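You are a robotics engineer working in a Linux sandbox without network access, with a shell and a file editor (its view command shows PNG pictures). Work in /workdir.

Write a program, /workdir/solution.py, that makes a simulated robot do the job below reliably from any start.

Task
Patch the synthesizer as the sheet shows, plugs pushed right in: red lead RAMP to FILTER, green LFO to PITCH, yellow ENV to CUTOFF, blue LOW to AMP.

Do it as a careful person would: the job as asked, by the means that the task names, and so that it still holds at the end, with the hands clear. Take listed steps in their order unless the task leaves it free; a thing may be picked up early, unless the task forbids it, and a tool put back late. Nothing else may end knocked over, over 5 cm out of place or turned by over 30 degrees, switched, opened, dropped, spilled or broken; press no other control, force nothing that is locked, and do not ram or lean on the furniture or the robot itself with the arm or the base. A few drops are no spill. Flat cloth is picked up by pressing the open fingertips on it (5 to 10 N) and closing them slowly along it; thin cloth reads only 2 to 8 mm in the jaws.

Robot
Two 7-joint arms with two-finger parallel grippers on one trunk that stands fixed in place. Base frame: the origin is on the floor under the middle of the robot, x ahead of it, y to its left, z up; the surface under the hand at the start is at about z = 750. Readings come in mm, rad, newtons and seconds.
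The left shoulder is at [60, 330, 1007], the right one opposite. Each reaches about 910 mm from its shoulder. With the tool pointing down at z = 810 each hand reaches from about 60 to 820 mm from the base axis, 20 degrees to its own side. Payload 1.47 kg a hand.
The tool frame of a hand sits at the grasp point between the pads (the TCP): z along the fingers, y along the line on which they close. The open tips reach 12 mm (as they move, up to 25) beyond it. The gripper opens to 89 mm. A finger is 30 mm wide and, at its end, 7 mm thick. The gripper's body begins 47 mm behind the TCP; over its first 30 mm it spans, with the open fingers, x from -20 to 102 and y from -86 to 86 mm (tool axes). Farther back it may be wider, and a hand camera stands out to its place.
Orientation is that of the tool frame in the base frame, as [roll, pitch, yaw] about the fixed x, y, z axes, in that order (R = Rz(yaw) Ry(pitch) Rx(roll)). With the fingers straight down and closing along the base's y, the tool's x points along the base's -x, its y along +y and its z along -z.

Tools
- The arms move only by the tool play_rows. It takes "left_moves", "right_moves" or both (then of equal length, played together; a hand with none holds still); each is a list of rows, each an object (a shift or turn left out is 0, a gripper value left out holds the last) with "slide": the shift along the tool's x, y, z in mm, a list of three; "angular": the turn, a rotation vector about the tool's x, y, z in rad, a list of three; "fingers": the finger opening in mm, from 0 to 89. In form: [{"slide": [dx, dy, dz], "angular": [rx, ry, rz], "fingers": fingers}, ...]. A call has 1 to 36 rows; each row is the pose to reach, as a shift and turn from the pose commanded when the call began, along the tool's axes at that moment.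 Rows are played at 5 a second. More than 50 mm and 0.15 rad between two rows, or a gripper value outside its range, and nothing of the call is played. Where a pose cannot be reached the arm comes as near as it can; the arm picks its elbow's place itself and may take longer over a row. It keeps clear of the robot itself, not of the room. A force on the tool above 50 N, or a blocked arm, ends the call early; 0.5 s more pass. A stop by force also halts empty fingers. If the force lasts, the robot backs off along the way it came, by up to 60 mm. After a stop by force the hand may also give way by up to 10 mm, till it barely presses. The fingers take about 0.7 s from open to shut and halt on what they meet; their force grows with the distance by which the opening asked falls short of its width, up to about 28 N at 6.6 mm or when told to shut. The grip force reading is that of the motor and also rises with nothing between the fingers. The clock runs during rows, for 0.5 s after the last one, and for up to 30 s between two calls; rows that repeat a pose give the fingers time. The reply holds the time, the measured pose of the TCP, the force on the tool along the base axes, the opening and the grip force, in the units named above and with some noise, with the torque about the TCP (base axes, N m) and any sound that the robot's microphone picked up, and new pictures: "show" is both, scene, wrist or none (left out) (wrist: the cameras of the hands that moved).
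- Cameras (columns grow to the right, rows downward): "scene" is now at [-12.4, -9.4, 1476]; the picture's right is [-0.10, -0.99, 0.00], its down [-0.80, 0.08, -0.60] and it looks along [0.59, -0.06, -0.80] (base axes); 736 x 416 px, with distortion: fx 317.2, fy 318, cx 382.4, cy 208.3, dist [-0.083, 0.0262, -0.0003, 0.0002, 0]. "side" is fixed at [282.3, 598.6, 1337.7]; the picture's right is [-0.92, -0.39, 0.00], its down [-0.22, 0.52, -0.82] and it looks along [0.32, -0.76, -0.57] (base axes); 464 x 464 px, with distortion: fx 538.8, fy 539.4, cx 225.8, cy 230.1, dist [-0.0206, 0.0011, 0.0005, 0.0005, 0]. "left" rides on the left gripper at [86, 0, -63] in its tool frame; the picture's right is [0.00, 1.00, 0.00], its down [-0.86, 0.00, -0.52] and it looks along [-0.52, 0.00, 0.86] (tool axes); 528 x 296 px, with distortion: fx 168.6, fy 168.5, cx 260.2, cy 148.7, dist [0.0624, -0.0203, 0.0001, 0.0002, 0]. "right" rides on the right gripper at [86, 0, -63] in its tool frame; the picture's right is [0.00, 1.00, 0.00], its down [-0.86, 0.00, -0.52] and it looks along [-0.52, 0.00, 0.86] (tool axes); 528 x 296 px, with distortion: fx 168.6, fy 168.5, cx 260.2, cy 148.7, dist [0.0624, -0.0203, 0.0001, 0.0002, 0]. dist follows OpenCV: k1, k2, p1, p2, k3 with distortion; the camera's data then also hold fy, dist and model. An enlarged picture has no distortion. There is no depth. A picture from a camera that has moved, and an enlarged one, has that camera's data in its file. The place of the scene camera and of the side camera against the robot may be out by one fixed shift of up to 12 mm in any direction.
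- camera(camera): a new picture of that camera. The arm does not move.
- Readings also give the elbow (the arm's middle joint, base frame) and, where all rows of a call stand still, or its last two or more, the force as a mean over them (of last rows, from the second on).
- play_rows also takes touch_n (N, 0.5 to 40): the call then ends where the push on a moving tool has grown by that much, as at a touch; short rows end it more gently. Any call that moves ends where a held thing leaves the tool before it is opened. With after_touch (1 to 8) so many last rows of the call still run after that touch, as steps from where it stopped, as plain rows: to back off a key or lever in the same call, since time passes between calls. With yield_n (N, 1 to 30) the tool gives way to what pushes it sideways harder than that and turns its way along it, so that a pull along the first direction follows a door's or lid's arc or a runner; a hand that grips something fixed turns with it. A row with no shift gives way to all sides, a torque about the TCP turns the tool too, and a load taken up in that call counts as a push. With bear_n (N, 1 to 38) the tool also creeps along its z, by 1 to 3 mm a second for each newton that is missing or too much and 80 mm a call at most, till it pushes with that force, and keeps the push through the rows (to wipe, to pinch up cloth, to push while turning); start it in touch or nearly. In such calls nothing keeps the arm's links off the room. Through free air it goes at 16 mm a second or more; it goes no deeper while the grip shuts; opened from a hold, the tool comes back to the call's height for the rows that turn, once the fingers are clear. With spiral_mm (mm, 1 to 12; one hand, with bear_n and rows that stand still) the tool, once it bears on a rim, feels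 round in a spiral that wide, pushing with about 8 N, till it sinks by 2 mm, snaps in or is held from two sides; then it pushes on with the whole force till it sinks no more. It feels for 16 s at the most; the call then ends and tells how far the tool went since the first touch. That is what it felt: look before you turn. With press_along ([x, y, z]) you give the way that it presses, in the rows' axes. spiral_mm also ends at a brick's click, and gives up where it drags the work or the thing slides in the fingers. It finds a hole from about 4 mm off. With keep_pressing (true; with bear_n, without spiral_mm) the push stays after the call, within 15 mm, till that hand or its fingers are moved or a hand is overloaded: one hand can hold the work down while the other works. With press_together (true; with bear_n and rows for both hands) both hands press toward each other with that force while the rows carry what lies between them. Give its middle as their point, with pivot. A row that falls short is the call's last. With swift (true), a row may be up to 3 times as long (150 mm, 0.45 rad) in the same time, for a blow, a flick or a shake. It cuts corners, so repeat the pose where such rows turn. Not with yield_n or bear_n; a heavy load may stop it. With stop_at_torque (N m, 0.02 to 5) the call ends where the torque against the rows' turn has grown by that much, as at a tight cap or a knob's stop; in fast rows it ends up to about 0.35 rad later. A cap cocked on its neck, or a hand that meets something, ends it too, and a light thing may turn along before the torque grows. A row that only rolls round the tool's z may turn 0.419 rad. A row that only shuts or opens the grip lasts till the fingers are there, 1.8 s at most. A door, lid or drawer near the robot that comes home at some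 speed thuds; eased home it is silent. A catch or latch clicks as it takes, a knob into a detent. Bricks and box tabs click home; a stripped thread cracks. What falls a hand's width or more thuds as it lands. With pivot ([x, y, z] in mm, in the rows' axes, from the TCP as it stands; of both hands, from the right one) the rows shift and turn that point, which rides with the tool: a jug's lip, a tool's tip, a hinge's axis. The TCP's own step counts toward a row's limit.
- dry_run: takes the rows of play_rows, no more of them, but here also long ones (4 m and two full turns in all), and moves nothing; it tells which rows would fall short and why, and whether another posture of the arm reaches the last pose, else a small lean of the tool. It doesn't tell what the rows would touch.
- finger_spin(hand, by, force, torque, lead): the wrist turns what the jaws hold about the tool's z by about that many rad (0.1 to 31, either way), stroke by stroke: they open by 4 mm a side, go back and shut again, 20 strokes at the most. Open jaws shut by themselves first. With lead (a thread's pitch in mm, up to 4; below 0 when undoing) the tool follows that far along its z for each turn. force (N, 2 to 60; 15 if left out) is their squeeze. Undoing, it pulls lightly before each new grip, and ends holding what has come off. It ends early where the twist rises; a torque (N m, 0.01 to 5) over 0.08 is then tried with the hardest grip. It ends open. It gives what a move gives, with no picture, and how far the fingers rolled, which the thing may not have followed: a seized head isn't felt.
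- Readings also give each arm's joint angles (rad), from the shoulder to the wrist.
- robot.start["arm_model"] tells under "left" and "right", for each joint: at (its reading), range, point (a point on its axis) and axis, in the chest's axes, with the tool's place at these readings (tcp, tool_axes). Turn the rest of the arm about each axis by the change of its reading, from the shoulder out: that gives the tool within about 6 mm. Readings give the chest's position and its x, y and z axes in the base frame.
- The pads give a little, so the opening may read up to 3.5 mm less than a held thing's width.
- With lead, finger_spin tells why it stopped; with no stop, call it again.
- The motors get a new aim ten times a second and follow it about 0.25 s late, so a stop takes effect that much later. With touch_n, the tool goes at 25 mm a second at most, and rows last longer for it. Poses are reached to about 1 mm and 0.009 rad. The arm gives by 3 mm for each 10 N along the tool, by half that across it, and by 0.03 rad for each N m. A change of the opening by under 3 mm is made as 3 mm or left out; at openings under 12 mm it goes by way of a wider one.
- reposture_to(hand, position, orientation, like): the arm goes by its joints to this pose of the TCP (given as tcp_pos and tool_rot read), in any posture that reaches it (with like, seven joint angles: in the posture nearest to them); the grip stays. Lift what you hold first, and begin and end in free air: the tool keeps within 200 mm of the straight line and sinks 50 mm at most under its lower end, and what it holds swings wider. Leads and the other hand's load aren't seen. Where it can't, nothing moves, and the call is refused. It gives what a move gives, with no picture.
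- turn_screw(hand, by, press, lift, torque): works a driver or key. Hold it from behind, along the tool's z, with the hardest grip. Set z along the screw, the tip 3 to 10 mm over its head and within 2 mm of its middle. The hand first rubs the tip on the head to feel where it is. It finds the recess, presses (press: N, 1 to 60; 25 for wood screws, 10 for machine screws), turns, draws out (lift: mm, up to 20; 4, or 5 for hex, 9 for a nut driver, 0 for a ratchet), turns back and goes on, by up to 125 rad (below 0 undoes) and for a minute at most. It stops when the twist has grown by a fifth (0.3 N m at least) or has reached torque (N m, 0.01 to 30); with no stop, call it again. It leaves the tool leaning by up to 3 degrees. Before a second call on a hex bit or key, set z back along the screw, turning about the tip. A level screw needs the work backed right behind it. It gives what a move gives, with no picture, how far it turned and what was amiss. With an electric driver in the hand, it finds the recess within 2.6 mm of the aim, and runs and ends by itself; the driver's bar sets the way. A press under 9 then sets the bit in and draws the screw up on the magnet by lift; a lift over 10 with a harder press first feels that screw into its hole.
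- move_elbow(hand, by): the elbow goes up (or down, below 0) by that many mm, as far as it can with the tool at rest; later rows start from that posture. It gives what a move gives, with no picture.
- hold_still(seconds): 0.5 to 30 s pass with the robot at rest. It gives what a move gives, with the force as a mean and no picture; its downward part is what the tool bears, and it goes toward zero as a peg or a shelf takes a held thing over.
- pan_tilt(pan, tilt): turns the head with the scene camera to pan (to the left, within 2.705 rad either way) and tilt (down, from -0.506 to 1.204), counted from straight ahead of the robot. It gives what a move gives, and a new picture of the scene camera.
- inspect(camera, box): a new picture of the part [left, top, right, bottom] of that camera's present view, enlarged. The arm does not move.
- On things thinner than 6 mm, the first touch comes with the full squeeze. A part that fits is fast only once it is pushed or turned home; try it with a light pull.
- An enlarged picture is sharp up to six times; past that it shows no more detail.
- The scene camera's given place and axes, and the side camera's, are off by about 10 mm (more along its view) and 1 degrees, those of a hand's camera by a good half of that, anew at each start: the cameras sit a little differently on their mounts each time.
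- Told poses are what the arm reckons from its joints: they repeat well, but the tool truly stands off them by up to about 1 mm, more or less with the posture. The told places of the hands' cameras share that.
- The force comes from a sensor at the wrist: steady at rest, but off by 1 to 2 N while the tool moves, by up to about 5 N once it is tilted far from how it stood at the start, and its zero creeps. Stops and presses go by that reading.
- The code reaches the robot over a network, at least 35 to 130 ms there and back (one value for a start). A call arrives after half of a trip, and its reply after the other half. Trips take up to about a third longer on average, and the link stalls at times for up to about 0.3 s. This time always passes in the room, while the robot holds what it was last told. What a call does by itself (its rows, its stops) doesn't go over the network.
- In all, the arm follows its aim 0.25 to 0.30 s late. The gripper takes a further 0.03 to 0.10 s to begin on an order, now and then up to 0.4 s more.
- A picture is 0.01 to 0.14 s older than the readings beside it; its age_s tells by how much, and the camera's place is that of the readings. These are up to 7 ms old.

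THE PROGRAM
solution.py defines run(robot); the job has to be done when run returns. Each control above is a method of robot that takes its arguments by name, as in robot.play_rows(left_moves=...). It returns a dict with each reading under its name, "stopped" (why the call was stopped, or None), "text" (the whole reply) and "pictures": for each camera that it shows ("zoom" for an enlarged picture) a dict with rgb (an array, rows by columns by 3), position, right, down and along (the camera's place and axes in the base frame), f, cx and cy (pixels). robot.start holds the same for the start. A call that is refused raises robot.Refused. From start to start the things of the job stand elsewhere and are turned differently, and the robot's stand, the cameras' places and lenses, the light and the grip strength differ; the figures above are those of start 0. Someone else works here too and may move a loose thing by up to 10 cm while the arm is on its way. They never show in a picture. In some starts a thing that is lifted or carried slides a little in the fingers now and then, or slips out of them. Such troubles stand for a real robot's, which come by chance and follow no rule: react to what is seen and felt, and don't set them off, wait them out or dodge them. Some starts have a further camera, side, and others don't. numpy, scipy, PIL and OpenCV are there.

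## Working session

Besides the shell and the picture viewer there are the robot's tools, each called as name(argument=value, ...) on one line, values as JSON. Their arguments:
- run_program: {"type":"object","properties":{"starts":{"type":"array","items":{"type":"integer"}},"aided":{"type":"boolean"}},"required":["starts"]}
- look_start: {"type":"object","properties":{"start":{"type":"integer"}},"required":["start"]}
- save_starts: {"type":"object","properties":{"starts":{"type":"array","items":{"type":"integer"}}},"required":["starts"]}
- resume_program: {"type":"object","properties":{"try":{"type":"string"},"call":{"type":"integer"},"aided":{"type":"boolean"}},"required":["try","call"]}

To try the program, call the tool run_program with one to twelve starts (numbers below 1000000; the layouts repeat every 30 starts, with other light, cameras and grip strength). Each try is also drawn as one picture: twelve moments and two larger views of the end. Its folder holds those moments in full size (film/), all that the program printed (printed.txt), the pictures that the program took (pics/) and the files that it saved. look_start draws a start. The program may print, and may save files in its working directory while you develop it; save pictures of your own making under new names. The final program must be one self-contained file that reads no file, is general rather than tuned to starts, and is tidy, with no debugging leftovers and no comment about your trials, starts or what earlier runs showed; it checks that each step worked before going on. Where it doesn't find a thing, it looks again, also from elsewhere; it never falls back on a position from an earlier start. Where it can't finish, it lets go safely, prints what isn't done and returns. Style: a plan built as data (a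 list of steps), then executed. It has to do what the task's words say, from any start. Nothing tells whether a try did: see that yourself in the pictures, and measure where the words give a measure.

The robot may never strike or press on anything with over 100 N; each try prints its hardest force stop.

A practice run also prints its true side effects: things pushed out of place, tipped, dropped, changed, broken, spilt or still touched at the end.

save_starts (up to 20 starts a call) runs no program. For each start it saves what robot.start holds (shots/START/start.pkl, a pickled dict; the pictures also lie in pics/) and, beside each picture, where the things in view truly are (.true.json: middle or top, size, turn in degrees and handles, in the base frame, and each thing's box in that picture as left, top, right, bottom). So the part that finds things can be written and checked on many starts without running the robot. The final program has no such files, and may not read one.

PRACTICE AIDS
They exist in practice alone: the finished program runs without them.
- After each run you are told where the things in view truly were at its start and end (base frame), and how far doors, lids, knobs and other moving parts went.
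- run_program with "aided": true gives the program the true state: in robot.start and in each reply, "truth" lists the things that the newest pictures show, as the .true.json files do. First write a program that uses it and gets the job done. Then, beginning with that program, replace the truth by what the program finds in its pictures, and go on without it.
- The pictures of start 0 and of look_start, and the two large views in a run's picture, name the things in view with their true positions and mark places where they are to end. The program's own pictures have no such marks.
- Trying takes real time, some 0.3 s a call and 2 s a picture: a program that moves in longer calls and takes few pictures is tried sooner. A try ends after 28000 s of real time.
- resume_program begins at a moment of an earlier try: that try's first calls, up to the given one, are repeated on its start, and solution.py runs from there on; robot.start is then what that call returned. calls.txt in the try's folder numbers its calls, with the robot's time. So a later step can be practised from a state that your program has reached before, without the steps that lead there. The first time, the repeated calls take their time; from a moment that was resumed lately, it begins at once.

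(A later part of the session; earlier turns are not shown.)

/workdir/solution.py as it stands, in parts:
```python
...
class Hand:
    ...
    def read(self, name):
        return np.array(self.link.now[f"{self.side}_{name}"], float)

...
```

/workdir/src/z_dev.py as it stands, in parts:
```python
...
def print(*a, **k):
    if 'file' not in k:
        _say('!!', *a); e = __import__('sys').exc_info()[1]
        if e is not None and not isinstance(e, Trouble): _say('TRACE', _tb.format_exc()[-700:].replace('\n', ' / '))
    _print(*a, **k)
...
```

```bash
cd /workdir && sed -n 900,1300p solution.py
```

```text
    def socket(self, jack):
        """A plug as it stands when it is right in."""
        return Plug(self.panel.to_base(JACKS[jack]), UP)

    def boot(self, jack):
        """Where the cord leaves a plug in this jack."""
        return self.socket(jack).shoulder + (BARREL + BOOT) * UP

    def furniture(self):
        """The table, the wall and the robot's mast."""
        return [box_between((-400, -2000, 0), (2000, 2000, self.panel.table)),
                box_between((-2000, -2000, 0), (2000, self.wall, 2500)), box_between((-150, -70, 0), (40, 70, 1600))]

    def case(self):
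        cheeks = [self.panel.box((CASE_FRONT, y - 5, -CASE_HEIGHT), (CASE_BACK, y + 5, 2)) for y in (-CHEEK_Y, CHEEK_Y)]
        return cheeks + [self.panel.box((CASE_FRONT, -CASE_SIDE, -CASE_HEIGHT), (CASE_BACK, CASE_SIDE, 0))]

    def things(self, without=None):
        """The knobs, the sheet and the plugs, but for one."""
        boxes = [self.panel.box((45, -96, 0), (69, 96, 19))]
        if self.sheet is not None:
            boxes.append(box_between((0, -SHEET_HALF, 0), (200, SHEET_HALF, SHEET_LENGTH), *self.sheet))
        for plug in [self.socket(jack) for jack in self.seated] + sum(self.loose.values(), []):
            if without is None or dist(middle(plug), middle(without)) > 5:
                boxes += plug_boxes(plug)
        return boxes

    def obstacles(self):
        if self.panel.pose is None:
            return self.furniture() + [box_between((300, -2000, 0), (2000, 2000, TABLE_Z + 120))]
        return self.furniture() + self.case() + self.things()

    def loops(self):
        """The room in which the cords of the seated plugs may stand up."""
        jacks = np.array([JACKS[jack] for jack in self.seated])
        return [self.panel.box(jacks.min(0) - (60, 60, 0), jacks.max(0) + (60, 60, LOOP))] if self.seated else []

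    def floor(self, point):
        """The height of the panel or the table below a point."""
        on_case = (np.abs(self.panel.to_panel(point)[:2]) < (CASE_BACK, CASE_SIDE)).all()
        return self.panel.z if on_case else self.panel.table

    def crowding(self, points, colour, room):
        """From 0 to 1: how near the other leads come to these points, seen from above."""
        others = [cord for other, cord in self.cords.items() if other != colour]
        return max(1 - min(cord.query(points[:, :2])[0].min() for cord in others) / room, 0.0)

    def spot(self, silhouette):
        """What may be loose plugs in a silhouette, as (likeness, plug) with the likeliest first."""
        panel, view = self.panel, silhouette.view
        taken = [covers(view, around(middle(self.socket(jack)) + 6 * UP, 9, 9, 22)) for jack in self.seated]
        if self.sheet is not None:
            face = np.array([(0, y, z) for y in (-SHEET_HALF, SHEET_HALF) for z in (12, SHEET_LENGTH)])
            taken.append(covers(view, placed(face, *self.sheet)))
        on_panel = covers(view, panel.to_base(around(UP * RADIUS, CASE_BACK, CASE_SIDE)))

        def level(pixel):
            return None if any(test(pixel) for test in taken) else panel.z if on_panel(pixel) else panel.table

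        return [(likeness, plug) for likeness, plug in spot_plugs(silhouette, level) if abs(plug.shoulder[1]) < 720]

    def propped(self, silhouette, plug):
        """A plug on the table that has no room to lie flat stands on its pin, held up by its cord."""
        if underside(plug) > self.panel.table + 20 or gaps(spine(plug, [BARREL + BOOT]), self.case())[0] > 5:
            return plug
        return max(plug, fit_plug([silhouette], plug, lying_on(self.panel.table, 2.0, 0.3))[0], key=silhouette.likeness)

    def find_leads(self, view):
        """Note the sheet, the loose plugs and the cords that a view of the whole table shows."""
        table = self.panel.table
        silhouettes = {colour: Silhouette(view, colour, self.panel.to_base(np.zeros(3))) for colour in COLOURS}
        self.sheet = find_sheet(silhouettes, table) or self.sheet
        for colour, silhouette in silhouettes.items():
            ends = 2 - list(self.seated.values()).count(colour)
            spotted = self.spot(silhouette)[:ends] if ends else []
            self.loose[colour] = [self.propped(silhouette, plug) if ends == 1 else plug
                                  for likeness, plug in spotted if likeness > LIKE_A_PLUG]
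            heights = (3,) if ends == 2 else (3, 30, 60)
            self.cords[colour] = cKDTree(np.vstack([silhouette.spread(table + z)[:, :2] for z in heights]))

    def check_seated(self, view):
        """See in a view of the panel which plugs stand in their jacks, and which of them have come up."""
        silhouettes = {colour: Silhouette(view, colour, self.panel.to_base(np.zeros(3))) for colour in COLOURS}

        def stands(jack, lift):
            plug, colour = self.socket(jack), self.entered[jack]
            side, _ = silhouettes[colour].bearings(plug)
            points = spine(plug, lift + np.linspace(1, BARREL - 2, 10))[:, None] + np.outer((-4, -2, 0, 2, 4), side)
            shown = silhouettes[colour].depth(points) < 0
            hidden = np.any([silhouettes[other].depth(points) < 1 for other in COLOURS if other != colour], 0)
            return (~shown & ~hidden).sum() <= 0.45 * shown.sum() + 2

        self.seated = {jack: colour for jack, colour in self.entered.items()
                       if any(stands(jack, lift) for lift in (0, 10, 20))}
        self.home = {jack for jack in self.home if stands(jack, 0)}


# ---------------------------------------------------------------- ways to hold a plug

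Move = namedtuple("Move", "colour jack partner tied")  # partner: the lead's other jack; tied: its plug is in
Grip = namedtuple("Grip", "lean start roll opening depth")
Grasp = namedtuple("Grasp", "cost hand plug grip direct")  # direct: the plug can be pushed in from this grip

PAD_START = 5.0  # from the plug's shoulder to the pads
# Leans in degrees, with their costs. A plug held by one end of its barrel can only be put elsewhere.
LEANS = {9: 0.0, 15: 0.2, 3: 0.5, 21: 0.8, -12: 1.0, -25: 2.0, 180: 1.0, 195: 1.5}
HOLDS = [(lean, PAD_START, cost) for lean, cost in LEANS.items()] + list(product((0, 180), (-20.0, 17.0), (3.0,)))
RELEASE = 24.0   # the opening that lets go of a seated plug
HANG = 1210.0    # the height of the hand at which a lead hangs free
DETOUR = 7.0     # the cost of putting a plug down to take it anew
HOVER = 95.0     # the height over its seat from which a plug is aimed
FIRM = 28.0      # the force that pushes a plug home
TETHER = 320.0   # how far a held plug's boot may go from that of the seated one


def held_with(grip):
    return plug_in_hand(grip.lean, grip.depth, grip.start)


def grip_pose(grip, plug):
    level = np.cross(plug.tail, UP) * np.sign(np.cos(grip.lean))
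    return pose_for(held_with(grip), plug, turn(plug.tail * grip.roll) @ level)


def grip_chain(grip, plug):
    """Two poses from which the hand's camera sees a plug from either side, and the pose that grips it."""
    pos, rot = grip_pose(grip, plug)
    return [(pos + rot @ [0, aside, -125], rot) for aside in (35, -35)] + [(pos, rot)]


def grips_for(plug, boxes, floor):
    """For each hold the grip that stands clearest of the things around a plug, with its cost."""
    for lean, start, cost in HOLDS:
        ways = []
        for roll, opening, depth in product((0, 10, -10), (28, 20), (6.0, 3.5)):
            grip = Grip(lean * DEG, start, roll * DEG, opening, depth)
            pos, rot = grip_pose(grip, plug)
            points = placed(hull(opening), pos + np.outer((0, 20, 50), UP), rot)
            gap = gaps(points, boxes).min()
            if gap > 0.5 and points[..., 2].min() > floor:
                ways.append((abs(roll) / 10 + (28 - opening) / 10 + (6 - depth) / 2 + max(7 - gap, 0) / 2, grip))
        if ways:
            yield min(ways)[0] + cost, min(ways)[1]


def forward(rot):
    """The level direction in which the fingers point."""
    return unit(rot[:, 2] * [1, 1, 0])


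def way_out(rot):
    """The shift that takes the open fingers off a seated plug."""
    return 12 * UP - 32 * forward(rot)


def loop_side(move):
    """The azimuth on the panel toward which a lead's loop should fall: to the back, or else to the left."""
    side = np.cross(UP, JACKS[move.jack] - JACKS[move.partner])
    return azimuth_of(side * np.sign(side @ [1, 0.3, 0]))


def measure_plug(silhouettes, guesses, bench):
    """The loose plug that several views show near the first of the guesses that has one."""
    def fitted(guess):
        fit, _ = fit_plug(silhouettes, guess, lying_on(underside(guess), 10.0, 0.4))
        for level in (bench.panel.table, bench.panel.z):
            if level - 8 < underside(fit) < level + 4:
                fit, _ = fit_plug(silhouettes, fit, lying_on(level, 0.2, 0.2))
        return fit

    for first in map(fitted, guesses):
        plug = max(first, fitted(end_for_end(first)), key=lambda fit: sum(s.likeness(fit) for s in silhouettes))
        seated = any(dist(middle(plug), middle(bench.socket(jack))) < 2 * RADIUS for jack in bench.seated)
        if not seated and sum(silhouette.likeness(plug) > LIKE_A_PLUG for silhouette in silhouettes) >= 2:
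            return plug
    raise Trouble("the hand's camera does not show the plug where it was seen")


def measure_held(silhouette, plug, across):
    """The plug that the hand's camera shows between the pads, near the one expected; they close along `across`."""
    def doubts(fit):
        shift = middle(fit) - middle(plug)
        return [shift @ across, fit.tail @ across / 0.03, *(shift / 3), *((fit.tail - plug.tail) / 0.3)]
    return fit_plug([silhouette], plug, doubts)[0]


# ---------------------------------------------------------------- the job

class Job:
    """The robot at its bench, and the things it can do there.

    misses holds the places and hands of grasps that failed, refusals the jacks and finger directions of
    pushes that failed, laid the far ends laid out so far, and blocked the jacks that a cord may lie on.
    """

    WHOLE_TABLE = around(np.array([560.0, 0.0, 780.0]), 300, 520)
    # Looks at the panel for a hand's camera: azimuths (as for the left hand), tilts, and the distance.
    STATIONS = [((-75, -60, -45), (70, 60), 250), ((-90, -60, -30), (5, 15, 25), 210), ((45, 30, 15), (60, 50), 230)]

    def __init__(self, robot):
        self.link, self.scene, self.pans = Link(robot), None, cycle((0.0, -0.25, 0.25))
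        self.hands = [Hand(self.link, side) for side in SIDES]
        right = self.hands[1]
        self.bench = Bench(wall=min(right.read("elbow")[1] - 72, right.arm.point[1, 1] - 135))
        self.ready, self.misses, self.refusals, self.laid, self.blocked = False, [], [], [], set()

    def other(self, hand):
        return self.hands[hand is self.hands[0]]

    def boxes(self, hand):
        """All that this hand has to keep clear of."""
        return self.bench.obstacles() + self.other(hand).boxes()

    def among_loops(self, pos, rot):
        """A cost for poses in which a hand may hook the loop of a seated lead."""
        return np.maximum(-gaps(placed(Hand.COARSE, pos, rot), self.bench.loops()).min(1), 0) / 12

    def go(self, hand, chains, costs=None, extra=None):
        """Take a hand to the first pose of the best chain of poses, and give that chain's index."""
        costs = np.zeros(len(chains)) if costs is None else costs
        return hand.travel(chains, costs, self.boxes(hand), extra or self.among_loops)

    def park(self, hand):
        """Take an empty hand up and aside, out of the scene camera's view of the table."""
        place = np.array([340.0, hand.sign * 345.0, 1130.0])
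        if dist(hand.pose[0], place) > 20:
            self.rise(hand)
            self.go(hand, [[(place, tool_axes(0, 0))]])

    def rise(self, hand):
        """Take a hand up above the table and the leads' loops; if it hooks one, draw it out and go on."""
        height = TABLE_Z + (CASE_HEIGHT + LOOP + 30 if self.bench.seated else 200)
        for _ in range(3):
            pos = hand.pose[0]
            if pos[2] > height - 10 or not hand.shift((height - pos[2]) * UP, touch=GENTLE):
                return
            hand.shift(-25 * UP, touch=GENTLE)
            hand.shift(-50 * hand.pose[1][:, 2], touch=GENTLE)

    # ---- looking

    def find_panel(self):
        """Search the whole table for the panel; give a view of the table and one of the panel."""
        panel, wide = self.bench.panel, self.scene.look(self.WHOLE_TABLE)
        pose = panel.search(wide, np.array([580.0, 0.0, 0.0]), 330, 40 * DEG)
        if pose is None:
            raise Trouble("the synthesizer is not in view")
        close = self.scene.look(panel.outline(35, pose))
        sighting = panel.sight(close, pose[:3], 60)
        if sighting is None:
            raise Trouble("the synthesizer's jacks are not in view")
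        panel.pose = sighting[0]
        return wide, close

    def views_around(self, hand):
        """Views of the panel from several sides, by a hand's camera."""
        panel = self.bench.panel
        for azimuths, tilts, distance in self.STATIONS:
            ways = list(product(enumerate(azimuths), enumerate(tilts)))
            axes = [tool_axes(panel.yaw + hand.sign * azimuth * DEG, tilt * DEG) for (_, azimuth), (_, tilt) in ways]
            self.go(hand, [[hand.camera.aim(panel.to_base([-20, 0, 0]), distance, rot)] for rot in axes],
                    [(i + j) / 2 for (i, _), (j, _) in ways])
            yield hand.camera.look(panel.outline(25))
        self.park(hand)

    def calibrate(self):
        """Look at the panel from all sides, and fit the cameras' mountings to its known pattern."""
        bench = self.bench
        panel = bench.panel = Panel()
        picture = self.link.call("pan_tilt", pan=next(self.pans), tilt=0.9)["pictures"]["scene"]
        self.scene = Camera(self.link, "scene", picture)
        wide, close = self.find_panel()
        bench.wall = panel.pose[1] - WALL_AWAY
        bench.find_leads(wide)
        seen = [(close, panel.sight(close, panel.pose, 15))]
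        views = [view for hand in self.hands for view in self.views_around(hand)]
        poses = [sighting[0] for view in views if (sighting := panel.sight(view, panel.pose, 90))]
        panel.pose = np.median(poses or [panel.pose], 0)
        seen += [(view, panel.sight(view, panel.pose, 25)) for view in views]
        for stage in range(3):
            if stage:
                seen = [(view, panel.sight(view, panel.pose, 15)) for view, _ in seen]
            sightings = [(view, *sighting[1:]) for view, sighting in seen if sighting]
            counts = Counter(view.camera for view, _, _ in sightings)
            if not counts[self.scene] or min(counts[hand.camera] for hand in self.hands) < 2:
                raise Trouble("the panel was seen too seldom to calibrate the cameras")
            if panel.calibrate(sightings) > panel.TOLERANCE:
                raise Trouble("the views of the panel do not agree")
            if stage == 1:
                panel.learn(sightings)
        bench.edge, bench.wall = panel.pose[:2] - (EDGE_AWAY, WALL_AWAY)
        self.ready = True

    def survey(self):
        """See where the synthesizer and the leads are and which plugs are in. If that fails, calibrate anew."""
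        bench, self.ready = self.bench, False
        wide, close = self.find_panel()
        bench.check_seated(close)
        bench.find_leads(wide)
        self.ready = True

    def take_stock(self):
        """Open the hands, take them clear and look at the table."""
        for hand in self.hands:
            self.set_down(hand, hand.pose[0] * [1, 1, 0] + TABLE_Z * UP, hand.pose[1])
            if not 18 < hand.read("opening") < 40:
                hand.grip(30)
            self.park(hand)
        if self.ready:
            self.survey()

    def look_down(self, target, height, size):
        """Look straight down at a place with the hand that gets there best; give that hand and the view."""
        def effort(hand):
            chains = [[pose] for pose in hand.camera.above(target, height)]
            return hand.efforts(chains, self.boxes(hand)).min() - hand.sign * self.bench.panel.to_panel(target)[1] / 100

        hand = min(self.hands, key=effort)
        self.park(self.other(hand))
        poses = hand.camera.above(target, height)
        self.go(hand, [[pose] for pose in poses])
        return hand, hand.camera.look(around(target, size))

    def seek(self, colour):
        """Look round the synthesizer from above for a loose plug; give the likeliest."""
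        bench, spotted = self.bench, []
        for x, y in ((-60, 0), (60, 190), (60, -190), (-220, 190), (-220, -190)):
            target = bench.panel.to_base([x, y, -CASE_HEIGHT])
            hand, view = self.look_down(target, 400, 190)
            spotted += [(likeness, plug) for likeness, plug in bench.spot(Silhouette(view, colour, target))
                        if dist(plug.shoulder, target) < 260]
            if any(likeness > LIKE_A_PLUG for likeness, _ in spotted):
                break
        self.park(hand)
        if not spotted:
            raise Trouble(f"no loose {colour} plug is to be seen")
        return max(spotted, key=lambda item: item[0])[1]

    # ---- planning

    def seats(self, held, move):
        """Poses that seat a held plug and leave the fingers a way out: their costs, and chains that lead to them.

        A lead's loop falls ahead of the hand that brings its second plug, and should not cover a jack still needed.
        """
        bench, costs, chains = self.bench, [], []
        case, things = bench.case() + bench.furniture(), bench.things(bench.socket(move.jack))
        things += plug_boxes(bench.socket(move.partner)) * move.tied
        loop_weight = (3 if move.tied else 0.5) * (move.colour != PATCH[-1][0])
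        for azimuth in np.arange(-105, 106, 7.5) * DEG:
            pos, rot = pose_for(held, bench.socket(move.jack), heading(bench.panel.yaw + azimuth - np.pi / 2))
            points = placed(hull(RELEASE), pos + np.outer((0, 0.5, 1), way_out(rot)), rot)
            gap = min(gaps(points, things).min(), 3 * gaps(points, case).min())
            if gap > 2:
                refused = sum(jack == move.jack and way @ forward(rot) > 0.9 for jack, way in self.refusals)
                astray = max(abs(azimuth - loop_side(move)) - 40 * DEG, 0)
                costs.append(max(12 - gap, 0) / 4 + loop_weight * astray + min(refused, 2))
                chains.append([(pos + HOVER * UP, rot), (pos, rot)])
        return np.array(costs), chains

    def seat_cost(self, hand, lean, move):
        """The cost of going on to the jack with a plug held at this lean; DETOUR at the most."""
        costs, chains = self.seats(plug_in_hand(lean, 6.0, PAD_START), move)
        return min([DETOUR, *(costs + hand.efforts(chains, self.bench.obstacles()))])

    def missed(self, plug):
        """The hands that have failed to take this plug."""
        return [hand for place, hand in self.misses if dist(place, middle(plug)) < 18]

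    def best_grasp(self, hands, plugs, move):
        """The best way for one of the hands to take one of the plugs, straight to the jack if it can; or None.

        A lead that may run under the synthesizer is left to the hand on its side, so that the other can help.
        """
        bench, ways = self.bench, []
        for plug in plugs:
            pads = spine(plug, (5, 20, 35))[:, None] + np.outer((-12, 0, 12), unit(np.cross(plug.tail, UP)))
            cost = 6 * bench.crowding(pads.reshape(-1, 3), move.colour, 14) + 2 * len(self.missed(plug))
            floor, boxes = min(bench.panel.table, underside(plug)) + 0.3, bench.case() + bench.things(plug)
            ways += [(cost + more, plug, grip) for more, grip in grips_for(plug, boxes, floor)]
        grasps = []
        for hand in hands:
            efforts = hand.efforts([grip_chain(grip, plug) for _, plug, grip in ways], self.boxes(hand))
            seat_cost = lru_cache(None)(lambda lean: self.seat_cost(hand, lean, move))
            for (cost, plug, grip), effort in zip(ways, efforts):
                if effort < np.inf:
                    across = not move.tied and hand.sign * bench.panel.to_panel(plug.shoulder)[1] < -20
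                    onward = seat_cost(grip.lean) if grip.start == PAD_START else DETOUR
                    cost += effort + onward + 3 * across + 2 * (hand in self.missed(plug))
                    grasps.append(Grasp(cost, hand, plug, grip, onward < DETOUR))
        return min(grasps, key=lambda grasp: grasp.cost, default=None)

    def lying_costs(self, plugs, move):
        """How poor each of these places on the table is for a plug that is to be taken up for this move."""
        bench, grip = self.bench, Grip(12 * DEG, PAD_START, 0.0, 28, 6.0)
        chains = [grip_chain(grip, plug) for plug in plugs]
        costs = np.min([hand.efforts(chains, bench.obstacles()) + self.seat_cost(hand, grip.lean, move)
                        for hand in self.hands], 0)
        for i, plug in enumerate(plugs):
            line = spine(plug, np.linspace(-PIN, 90, 7))
            edge = min(line[:, :2].min(0) - (bench.edge, bench.wall + 120))
```

```bash
cd /workdir && sed -n 1300,1773p solution.py
```

```text
            edge = min(line[:, :2].min(0) - (bench.edge, bench.wall + 120))
            gap = gaps(line, bench.case()).min()
            costs[i] += 5 * bench.crowding(line, move.colour, 50) + max(30 - edge, 0) / 20 + max(80 - gap, 0) / 15
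            costs[i] += np.inf if edge < 0 or gap < 10 else 0
        return costs

    # ---- taking hold

    def pick_up(self, grasp, move):
        """Look closely at a loose plug and take it; tell whether the hand can go on to the jack."""
        bench, colour = self.bench, move.colour
        hand, seen = grasp.hand, grasp.plug
        self.misses.append((middle(seen), hand))
        chain = grip_chain(grasp.grip, seen)
        self.go(hand, [chain])

        def look(plug, size):
            return Silhouette(hand.camera.look(around(middle(plug), size)), colour, plug.shoulder)

        silhouettes = [look(seen, 60)]
        hand.slide(*chain[1])
        silhouettes.append(look(seen, 60))
        spotted = [(dist(middle(plug), middle(seen)), plug) for silhouette in silhouettes
                   for likeness, plug in spot_plugs(silhouette, lambda _: underside(seen)) if likeness > LIKE_A_PLUG]
        guesses = [plug for _, plug in sorted(spotted + [(25.0, seen)], key=lambda item: item[0])]
        plug = measure_plug(silhouettes, guesses, bench)
        others = [other for other in bench.loose[colour] if other is not seen]
        bench.loose[colour] = others + [plug]
        grasp = self.best_grasp([hand], [plug], move)
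        if grasp is None:
            raise Trouble(f"there is no room for the fingers round the {colour} plug")
        pos, rot = grip_pose(grasp.grip, plug)
        if np.linalg.norm(turn_between(hand.pose[1], rot)) > 0.5:
            self.go(hand, [[(pos + 120 * UP, rot), (pos, rot)]])
        hand.slide(pos + 100 * UP, rot)
        hand.grip(grasp.grip.opening)
        hand.feel_to(pos + 35 * UP, rot)
        self.close_on(hand, measure_plug(silhouettes + [look(plug, 45)], [plug], bench), grasp.grip)
        bench.loose[colour] = others
        return grasp.direct

    def close_on(self, hand, plug, grip):
        """Lower the open fingers round a plug, feeling for what it lies on, and shut them."""
        pos, rot = grip_pose(grip, plug)
        hand.feel_to(pos + 12 * UP, rot)
        clearance = placed(hull(grip.opening), pos, rot)[:, 2].min() - underside(plug)
        if hand.slide(pos - UP * (clearance + 2.5) * (clearance < 2.5), rot, step=1.5, touch=GENTLE):
            early = hand.pose[0][2] - (pos[2] - clearance)
            if early > 3.5:
                raise Trouble("a finger came down on something beside the plug")
            plug = Plug(plug.shoulder + UP * early, plug.tail)
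            hand.shift(UP * 1.0)
        self.shut_on(hand, plug)

    def shut_on(self, hand, plug):
        opening = hand.grip(0)
        if abs(opening - 2 * RADIUS) > 2.5:
            raise Trouble(f"the fingers shut to {opening:.1f} mm, which is not a plug's barrel")
        hand.take(plug)

    def unplug(self, move):
        """Pull a plug out of its jack and bring it before the synthesizer; give the hand."""
        bench, plug = self.bench, self.bench.socket(move.jack)
        front = -heading(bench.panel.yaw)
        costs, seats = self.seats(plug_in_hand(9 * DEG, 6.0, PAD_START), move)
        costs = costs + self.across_cord(seats, plug.shoulder + 200 * front)
        chains = [[(pos + way_out(rot) + lift * UP, rot) for lift in (110, 0)] + [(pos, rot)]
                  for _, (pos, rot) in seats]
        hand = min(self.hands, key=lambda hand: min([np.inf, *(costs + hand.efforts(chains, self.boxes(hand)))]))
        _, beside, seat = chains[self.go(hand, chains, costs)]
        self.refusals.append((move.jack, forward(seat[1])))
        hand.grip(RELEASE)
        hand.feel_to(*beside)
        was_home = move.jack in bench.home
        try:
            hand.feel_to(*seat)
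            self.shut_on(hand, plug)
            hand.shift(42 * UP, step=2.0, touch=FIRM)
            if was_home and not self.link.heard("pop"):
                self.snaps(hand, seat[0])
                raise Trouble(f"the plug does not come out of {move.jack}")
        except Trouble:
            if not was_home:
                bench.vacate(move.jack)
            self.let_go(hand)
            raise
        self.refusals.pop()
        bench.vacate(move.jack)
        hand.shift(90 * UP + 80 * front, step=12.0, touch=GENTLE)
        return hand

    def take_cord(self, colour):
        """Take a lead by its cord, near a plug that cannot be gripped; give the hand."""
        plug = min(self.bench.loose[colour], key=lambda plug: len(self.missed(plug)))
        away = 65 + 20 * len(self.missed(plug))
        self.misses.append((middle(plug), None))
        hand = self.pinch(middle(plug), [colour], away, 90)
        if hand is None:
            raise Trouble(f"there is no way to take hold of the {colour} lead")
        return hand

    def pinch(self, target, colours, away, slack):
        """Pinch a cord of one of these colours, about `away` from the target; give the hand, or None if none is there.

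        The hand then counts as holding a plug that lies at the target, in line with the cord.
        """
        bench, ways = self.bench, []
        hand, view = self.look_down(target, 240, away + 60)
        points = {colour: Silhouette(view, colour, target).spread(target[2]) for colour in COLOURS}
        coloured, boxes = np.vstack(list(points.values())), bench.case() + bench.things()
        for point, along in (strand for colour in colours for strand in strands(points[colour])):
            along = along * np.copysign(1, along @ (point - target))
            plug = Plug(point - along * (dist(point, target) + BARREL / 2), along)
            pos, off = point * [1, 1, 0] + UP * (bench.floor(point) + PAD_END + 8), abs(dist(point, target) - away)
            for rot in (tool_axes(azimuth_of(along) + back, 0) for back in (0, np.pi) if off < slack):
                x, y, _ = np.abs((coloured - point) @ rot).T
                crowded = ((x < PAD_HALF + 3) & (y > 6) & (y < RELEASE / 2 + 10)).sum() > 10
                gap = gaps(placed(hull(RELEASE), pos + np.outer((0, 20, 50), UP), rot), boxes).min()
                if gap > 0.5:
                    ways.append((off / 15 + 4 * crowded + max(6 - gap, 0) / 2, pos, rot, plug))
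        if not ways:
            return None
        costs, places, axes, plugs = zip(*sorted(ways, key=lambda way: way[0])[:40])
        best = self.go(hand, [[(pos + 120 * UP, rot), (pos, rot)] for pos, rot in zip(places, axes)], costs)
        hand.grip(RELEASE)
        hand.feel_to(places[best], axes[best])
        hand.shift(-12 * UP, step=1.0, touch=GENTLE)
        hand.shift(0.7 * UP)
        if not 1.5 < hand.grip(0) < 2 * RADIUS + 2:
            raise Trouble("the fingers missed the cord")
        hand.take(plugs[best])
        return hand

    def clear_jack(self, jack):
        """If a cord lies across a jack, lift it and let it fall to the back."""
        self.blocked.remove(jack)
        hand = self.pinch(self.bench.socket(jack).shoulder, set(self.bench.seated.values()), 0, 14)
        if hand is not None:
            hand.shift(120 * UP, step=6.0, touch=GENTLE)
            hand.shift(110 * heading(self.bench.panel.yaw), step=6.0, touch=GENTLE)
            hand.grip(30)
            hand.shift(80 * UP, touch=GENTLE)

    # ---- freeing a lead

    def raise_lead(self, hand, force):
        """Lift the held plug till its lead hangs, turning about the shoulder; tell whether the cord caught."""
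        while hand.pose[0][2] < HANG - 10:
            pos, rot = hand.pose
            if pos[2] < TABLE_Z + 140:
                goal = pos * [1, 1, 0] + UP * (TABLE_Z + 150), rot
            else:
                arm = pos - hand.arm.point[1]
                angle = min(HANG - pos[2], 110) / np.hypot(*arm[:2])
                swing = turn(unit(np.cross(arm, UP)) * angle)
                goal = pos - arm + swing @ arm, swing @ rot
            if hand.slide(*goal, step=12.0, touch=force):
                hand.shift(-15 * UP)
                return True
            if hand.pose[0][2] < pos[2] + 5:
                break
        return False

    def hold_case(self, hand, end):
        """Take the synthesizer's cheek on this hand's side by its front or back end."""
        panel = self.bench.panel
        rot, outward = tool_axes(panel.yaw + np.pi, 0), np.sign(end) * heading(panel.yaw)
        pos = panel.to_base([end, hand.sign * CHEEK_Y, -14]) + 25 * outward
        self.go(hand, [[(pos + 110 * UP, rot), (pos, rot)]])
        hand.feel_to(pos, rot)
        if not hand.slide(pos - 18 * outward, rot, step=1.5, touch=2.0) or not 7 < hand.grip(0) < 14:
            raise Trouble("the hand found no hold on the synthesizer's cheek")
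        return outward

    def tip_case(self, hand, end):
        """Tip the synthesizer's front or back up with the other hand; tell whether this one's lead came free."""
        helper = self.other(hand)
        outward, (pos, rot) = self.hold_case(helper, end), helper.pose
        try:
            for _ in range(3):
                helper.shift(12 * UP, step=2.0)
                if not self.raise_lead(hand, GENTLE):
                    return True
            return False
        finally:
            helper.slide(pos - 3 * UP, rot, step=2.0)
            helper.grip(30)
            helper.shift(15 * outward)
            self.park(helper)

    def lift(self, hand, move):
        """Lift the held plug, and with it a lead that has no end in a jack; tell whether that needed no hard pull.

        A hard pull may drag the synthesizer, so it is left till gentle ones have failed at both plugs.
        """
        taken_at = hand.pose
        try:
            if move.tied:
                toward = unit(self.bench.boot(move.partner) - hand.pose[0])
                caught = hand.shift(100 * UP + 20 * toward, step=12.0, touch=GENTLE)
            else:
                caught = (self.raise_lead(hand, GENTLE)
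                          and not any(self.tip_case(hand, end) for end in (CASE_FRONT, CASE_BACK)))
            if caught and (move.tied or len(self.misses) < 4 or self.raise_lead(hand, 3 * GENTLE)):
                raise Trouble("the cord is caught")
        except Trouble:
            self.set_down(hand, *taken_at)
            raise
        return not caught

    # ---- carrying

    def tether(self, hand, move):
        """A cost for poses that would pull on the lead's other end, or turn the held plug's boot down."""
        ends = [(spine(end, [-PIN - 20])[0], CORD - 30) for end in self.bench.loose[move.colour][:1]]
        if move.tied:
            ends = [(self.bench.boot(move.partner), TETHER)]

        def cost(pos, rot):
            boot, tail = placed(spine(hand.held, [BARREL + BOOT]), pos, rot)[:, 0], rot @ hand.held.tail
            pull = sum(np.maximum(dist(boot, end) - length, 0) for end, length in ends)
            return pull / 8 + 3 * np.maximum(-tail[:, 2] - 0.2, 0)
        return cost

    def hanging_from(self, hand):
        """A cost for poses from which the hanging lead would drag on the table or sweep over the synthesizer."""
        top = LOOP if self.bench.seated else 25
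        zones = self.bench.things() + [self.bench.panel.box((-110, -150, -60), (110, 150, top))]

        def cost(pos, rot):
            cord = placed(spine(hand.held, [90]), pos, rot) - np.outer((150, 280, 400), UP)
            return np.maximum(30 - gaps(cord, zones).min(1), 0) / 30 + np.maximum(HANG - 50 - pos[:, 2], 0) / 20
        return cost

    def across_cord(self, seats, end):
        """A cost for each seating pose in which the hand would stand over the cord that trails to this end."""
        angles = np.array([abs(wrap(azimuth_of(end - pos) - azimuth_of(-rot[:, 2]))) for _, (pos, rot) in seats])
        return np.maximum(75 * DEG - angles, 0) * 5

    def lay_out(self, hand, move):
        """Lay the hanging lead's far end on the free table, with its tail toward the jack."""
        bench, ways = self.bench, []
        bench.loose[move.colour] = []
        floor = bench.socket(move.jack).shoulder * [1, 1, 0] + UP * (bench.panel.table + RADIUS)
        bearings = np.arange(-54, 55, 9) * DEG
        ends = [Plug(floor - 205 * tail, tail) for tail in map(heading, bench.panel.yaw + bearings)]
        costs = self.lying_costs(ends, Move(move.colour, move.partner, move.jack, True)) + np.abs(bearings) / 2
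        for colour, earlier in self.laid:
            costs += [2 * (colour == move.colour and dist(end.shoulder, earlier) < 50) for end in ends]
        seat_costs, seats = self.seats(hand.held, move)
        seat_costs += hand.efforts(seats, self.boxes(hand))
        for cost, end in zip(costs, ends):
            onward, ahead = min([(2 * DETOUR, 0.0), *zip(seat_costs + self.across_cord(seats, end.shoulder),
                                                         (azimuth_of(rot[:, 2]) for _, (_, rot) in seats))])
            for part in (1.0, 0.5, 0.0) if cost < np.inf else ():
                tip = (spine(end, [-PIN - 10])[0] - 110 * heading(part * ahead)) * [1, 1, 0]
                chain = [(tip + along * end.tail + z * UP, tool_axes(part * ahead, 30 * DEG))
                         for along, z in ((-30, HANG - 20), (60, 1075), (160, 990))]
                ways.append((chain, cost + onward - part, end))
        if not ways:
            raise Trouble("there is no free place for the lead's far end")
        chains, costs, ends = zip(*sorted(ways, key=lambda way: way[1]))
        best = self.go(hand, chains, costs, self.hanging_from(hand))
        hand.play([{}] * 8)
        for pose in chains[best][1:]:
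            hand.slide(*pose, step=15.0)
        bench.loose[move.colour] = [ends[best]]
        self.laid.append((move.colour, ends[best].shoulder))

    def carry(self, hand, move):
        """Bring the held plug upright over its jack."""
        costs, chains = self.seats(hand.held, move)
        if not move.tied:
            costs = costs + self.across_cord(chains, self.bench.loose[move.colour][0].shoulder)
        self.go(hand, chains, costs, self.tether(hand, move))

    def set_down(self, hand, pos, rot):
        """Lower the held plug to about this pose, till it touches, and let go."""
        if hand.held is not None:
            if hand.pose[0][2] > pos[2] + 60:
                hand.slide(pos + 50 * UP, rot, step=12.0, touch=GENTLE)
            if not hand.slide(pos - 5 * UP, rot, step=3.0, touch=GENTLE):
                hand.shift((TABLE_Z - hand.pose[0][2]) * UP, step=3.0, touch=GENTLE)
            hand.shift(UP * 1.5)
            hand.grip(28)

    def put_down(self, hand, move):
        """Lay the held plug on the free table, where it is easy to take again, and let go."""
        if gaps(hand.pose[0], self.bench.loops()) < 0:
            hand.shift(-110 * hand.pose[1][:, 2], touch=GENTLE)
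        bench, now, boot = self.bench, hand.plug, self.bench.boot(move.partner)
        plugs = [Plug(bench.panel.to_base([x, y, RADIUS - CASE_HEIGHT]), heading(azimuth * DEG))
                 for x, y, azimuth in product(range(-290, -49, 40), range(-320, 321, 40), (-35, 0, 35))]
        plugs = [plug for plug in plugs if gaps(spine(plug, (0, 45, 90)), bench.case()).min() > 40
                 and (not move.tied or dist(spine(plug, [BARREL + BOOT])[0], boot) < TETHER - 70)]
        away = np.array([dist(plug.shoulder, now.shoulder) / 200 + dist(plug.tail, now.tail) / 2 for plug in plugs])
        for other in bench.loose[move.colour]:
            away += [abs(170 - dist(plug.shoulder, other.shoulder)) / 40 for plug in plugs]
        near = np.argsort(away)[:80]
        plugs = [plugs[i] for i in near]
        costs = np.minimum(away[near] + self.lying_costs(plugs, move), 50)
        poses = [pose_for(hand.held, plug, np.cross(plug.tail, UP) * np.sign(hand.held.tail[0])) for plug in plugs]
        best = self.go(hand, [[(pos + 110 * UP, rot), (pos, rot)] for pos, rot in poses], costs,
                       self.tether(hand, move))
        self.set_down(hand, *poses[best])

    # ---- pushing in

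    def sits_straight(self, hand, colour):
        """Whether the hand's camera shows the plug between the pads as it was taken."""
        plug = hand.plug
        silhouette = Silhouette(hand.camera.look(around(middle(plug), 25, 25, 25)), colour, plug.shoulder)
        seen, upside_down = (measure_held(silhouette, way, hand.pose[1][:, 1]) for way in (plug, end_for_end(plug)))
        least = max(0.3, silhouette.likeness(upside_down) - 0.25)
        return silhouette.likeness(seen) > least and seen.tail @ plug.tail > np.cos(15 * DEG)

    def aim(self, hand, move):
        """See how the plug sits between the pads and where the jack is; give the pose that seats the plug.

        After a failed try the synthesizer has just been surveyed anew, so a jack out of sight is then felt for.
        """
        place, (pos, rot) = self.bench.socket(move.jack).shoulder, hand.pose
        tried = move.jack in dict(self.refusals)
        self.refusals.append((move.jack, forward(rot)))
        if not self.sits_straight(hand, move.colour):
            raise Trouble(f"the {move.colour} plug has turned between the pads")
        for aside in (0, -7, 7):
            if aside:
                hand.slide(pos + aside * rot[:, 1], rot)
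            view = hand.camera.look(around(place, 55))
            if min(Silhouette(view, colour, place).depth(place[None])[0] for colour in COLOURS) < 12:
                self.blocked.add(move.jack)
            seen = self.bench.panel.see_jack(view, move.jack)
            if seen is not None:
                return pose_for(hand.held, Plug(seen, UP), rot[:, 1])
        if not (tried or move.jack in self.blocked):
            raise Trouble(f"the {move.jack} jack is not where it was")
        return pose_for(hand.held, Plug(place, UP), rot[:, 1])

    def find_hole(self, hand, pos, rot):
        """Feel the pin's tip into the jack, so lightly that the plug does not turn between the pads."""
        def inside():
            return hand.pose[0][2] - pos[2] < PIN - 7

        for aside in (0, 6, -6):
            start = pos + aside * forward(rot)
            hand.slide(start + (PIN + 5) * UP, rot, step=4.0, touch=GENTLE)
            hand.slide(start + 15 * UP, rot, step=0.8, touch=3.0)
            if inside() or hand.press(GENTLE, 7) or inside():
                return True
            hand.shift(6 * UP)
        return False

    def snaps(self, hand, pos):
        """Push the plug down firmly, feeling its way and then straight; tell whether it was heard to snap home."""
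        if hand.pose[0][2] > pos[2] + 14:
            hand.press(FIRM - 3, 5)
            if self.link.heard("snap"):
                return True
        hand.shift(min(pos[2] - 8 - hand.pose[0][2], -4) * UP, step=1.0, touch=FIRM)
        return self.link.heard("snap")

    def push_home(self, hand, pos, colour):
        """Push the plug right in. If it stops short, it may be askew or a cord under a finger: grip it anew, higher."""
        if self.snaps(hand, pos):
            return True
        if not 0 < hand.pose[0][2] - pos[2] < PIN - 9 or not self.sits_straight(hand, colour):
            return False
        plug, higher = hand.plug, hand.pose[0] + 7 * UP
        hand.grip(RELEASE - 4)
        hand.shift(15 * UP, step=5.0)
        hand.slide(higher, step=5.0)
        self.shut_on(hand, plug)
        return self.snaps(hand, pos + 7 * UP)

    def let_go(self, hand):
        """Open the fingers round a seated plug and draw them off it."""
        hand.grip(RELEASE)
        hand.shift(way_out(hand.pose[1]), step=8.0)
        hand.shift(3 * way_out(hand.pose[1]) + 60 * UP, touch=GENTLE)

    def insert(self, hand, move):
        """Put the held plug into the jack below it, and let go."""
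        bench, (pos, rot) = self.bench, self.aim(hand, move)
        bench.entered[move.jack] = move.colour
        try:
            free = not hand.slide(pos + (PIN + 12) * UP, rot, step=12.0, touch=1.5 * GENTLE)
            home = free and self.find_hole(hand, pos, rot) and self.push_home(hand, pos, move.colour)
        except Trouble:
            self.let_go(hand)
            raise
        if not home:
            hand.shift(40 * UP, step=4.0)
            hand.slide(pos + 110 * UP, rot)
            bench.vacate(move.jack)
            raise Trouble(f"the {move.colour} plug did not snap into {move.jack}")
        bench.seated[move.jack] = move.colour
        bench.home.add(move.jack)
        self.refusals.pop()
        self.blocked.discard(move.jack)
        self.let_go(hand)

    def take_lead(self, move):
        """Take hold of a lead; give the hand, the move that is now due, and whether the hand can go on to its jack.

        A plug that is in its jack but not right in comes out first. If no loose plug can be gripped,
        the lead is to be laid out anew, held by its seated plug or by its cord.
        """
        loose = self.bench.loose
        if move.jack in self.bench.seated:
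            return self.unplug(move), move, False
        if not (loose[move.colour] or move.tied):
            loose[move.colour] = [self.seek(move.colour)]
        grasp = self.best_grasp(self.hands, [plug for plug in loose[move.colour] if len(self.missed(plug)) < 2], move)
        if grasp is not None:
            return grasp.hand, move, self.pick_up(grasp, move)
        if not move.tied:
            return self.take_cord(move.colour), move, False
        move = Move(move.colour, move.partner, move.jack, False)
        return self.unplug(move), move, True

    def plug_in(self, colour, jack, partner):
        """Put a plug of a lead into a jack, or do what has to come first; its other plug belongs into partner."""
        if jack in self.blocked and jack not in self.bench.seated:
            return self.clear_jack(jack)
        hand, move, direct = self.take_lead(Move(colour, jack, partner, partner in self.bench.seated))
        try:
            gently = self.lift(hand, move)
            if not move.tied:
                self.lay_out(hand, move)
            self.misses.clear()
            if direct and gently:
                self.carry(hand, move)
                self.insert(hand, move)
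        finally:
            if hand.held is not None:
                self.put_down(hand, move)

    def is_in(self, colour, jack, partner):
        return jack in self.bench.home

    def is_calibrated(self):
        return self.ready


# ---------------------------------------------------------------- the plan

Step = namedtuple("Step", "text act is_done arguments")
ATTEMPTS = 12


def make_plan():
    """The leads in their order. The jack in the front row comes first: it leaves the far end well clear of the case."""
    plan = [Step("calibrate the cameras on the synthesizer's panel", Job.calibrate, Job.is_calibrated, ())]
    for colour, back, front in PATCH:
        plan += [Step(f"push a {colour} plug into {jack}", Job.plug_in, Job.is_in, (colour, jack, partner))
                 for jack, partner in ((front, back), (back, front))]
    return plan


def run(robot):
    """Carry out the first step that is not done, till all are; a step that fails is tried again."""
    job, plan, attempts = Job(robot), make_plan(), Counter()
    todo = plan
    while todo and attempts[todo[0]] <= ATTEMPTS:
        try:
            job.take_stock()
            todo = [step for step in plan if not step.is_done(job, *step.arguments)]
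            if todo and attempts[todo[0]] < ATTEMPTS:
                todo[0].act(job, *todo[0].arguments)
        except (Trouble, ValueError, IndexError, cv2.error) as trouble:
            print(f"{todo[0].text}: {trouble}")
        attempts.update(todo[:1])
    print("Not done: " + "; ".join(step.text for step in todo) if todo else "The synthesizer is patched.")
```

```bash
cd /workdir && python3 - <<'E'
import ast,re,collections
src=open('solution.py').read()
t=ast.parse(src)
names=collections.Counter(re.findall(r'[A-Za-z_]\w*',src))
for n in ast.walk(t):
    if isinstance(n,(ast.FunctionDef,ast.ClassDef)) and names[n.name]<2: print('unused def',n.name)
    if isinstance(n,ast.Name) and isinstance(n.ctx,ast.Store) and names[n.id]<2: print('unused name',n.id,n.lineno)
    if isinstance(n,ast.Attribute) and isinstance(n.ctx,ast.Store) and names[n.attr]<2: print('unused attr',n.attr,n.lineno)
    if isinstance(n,ast.alias):
        a=n.asname or n.name
        if names[a]<2: print('unused import',a)
for f in ast.walk(t):
    if isinstance(f,ast.FunctionDef):
        st={n.id for n in ast.walk(f) if isinstance(n,ast.Name) and isinstance(n.ctx,ast.Store)}|{a.arg for a in f.args.args}
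        ld={n.id for n in ast.walk(f) if isinstance(n,ast.Name) and isinstance(n.ctx,ast.Load)}
        u=st-ld-{'_','self'}
        if u: print(f.name,u)
E
grep -n "truth\|open(\|pickle\|debug\|TODO" solution.py; cp solution.py tmp/sol_030.py; cp -r src tmp/src_030
```

```text
is_in {'colour', 'partner'}
```

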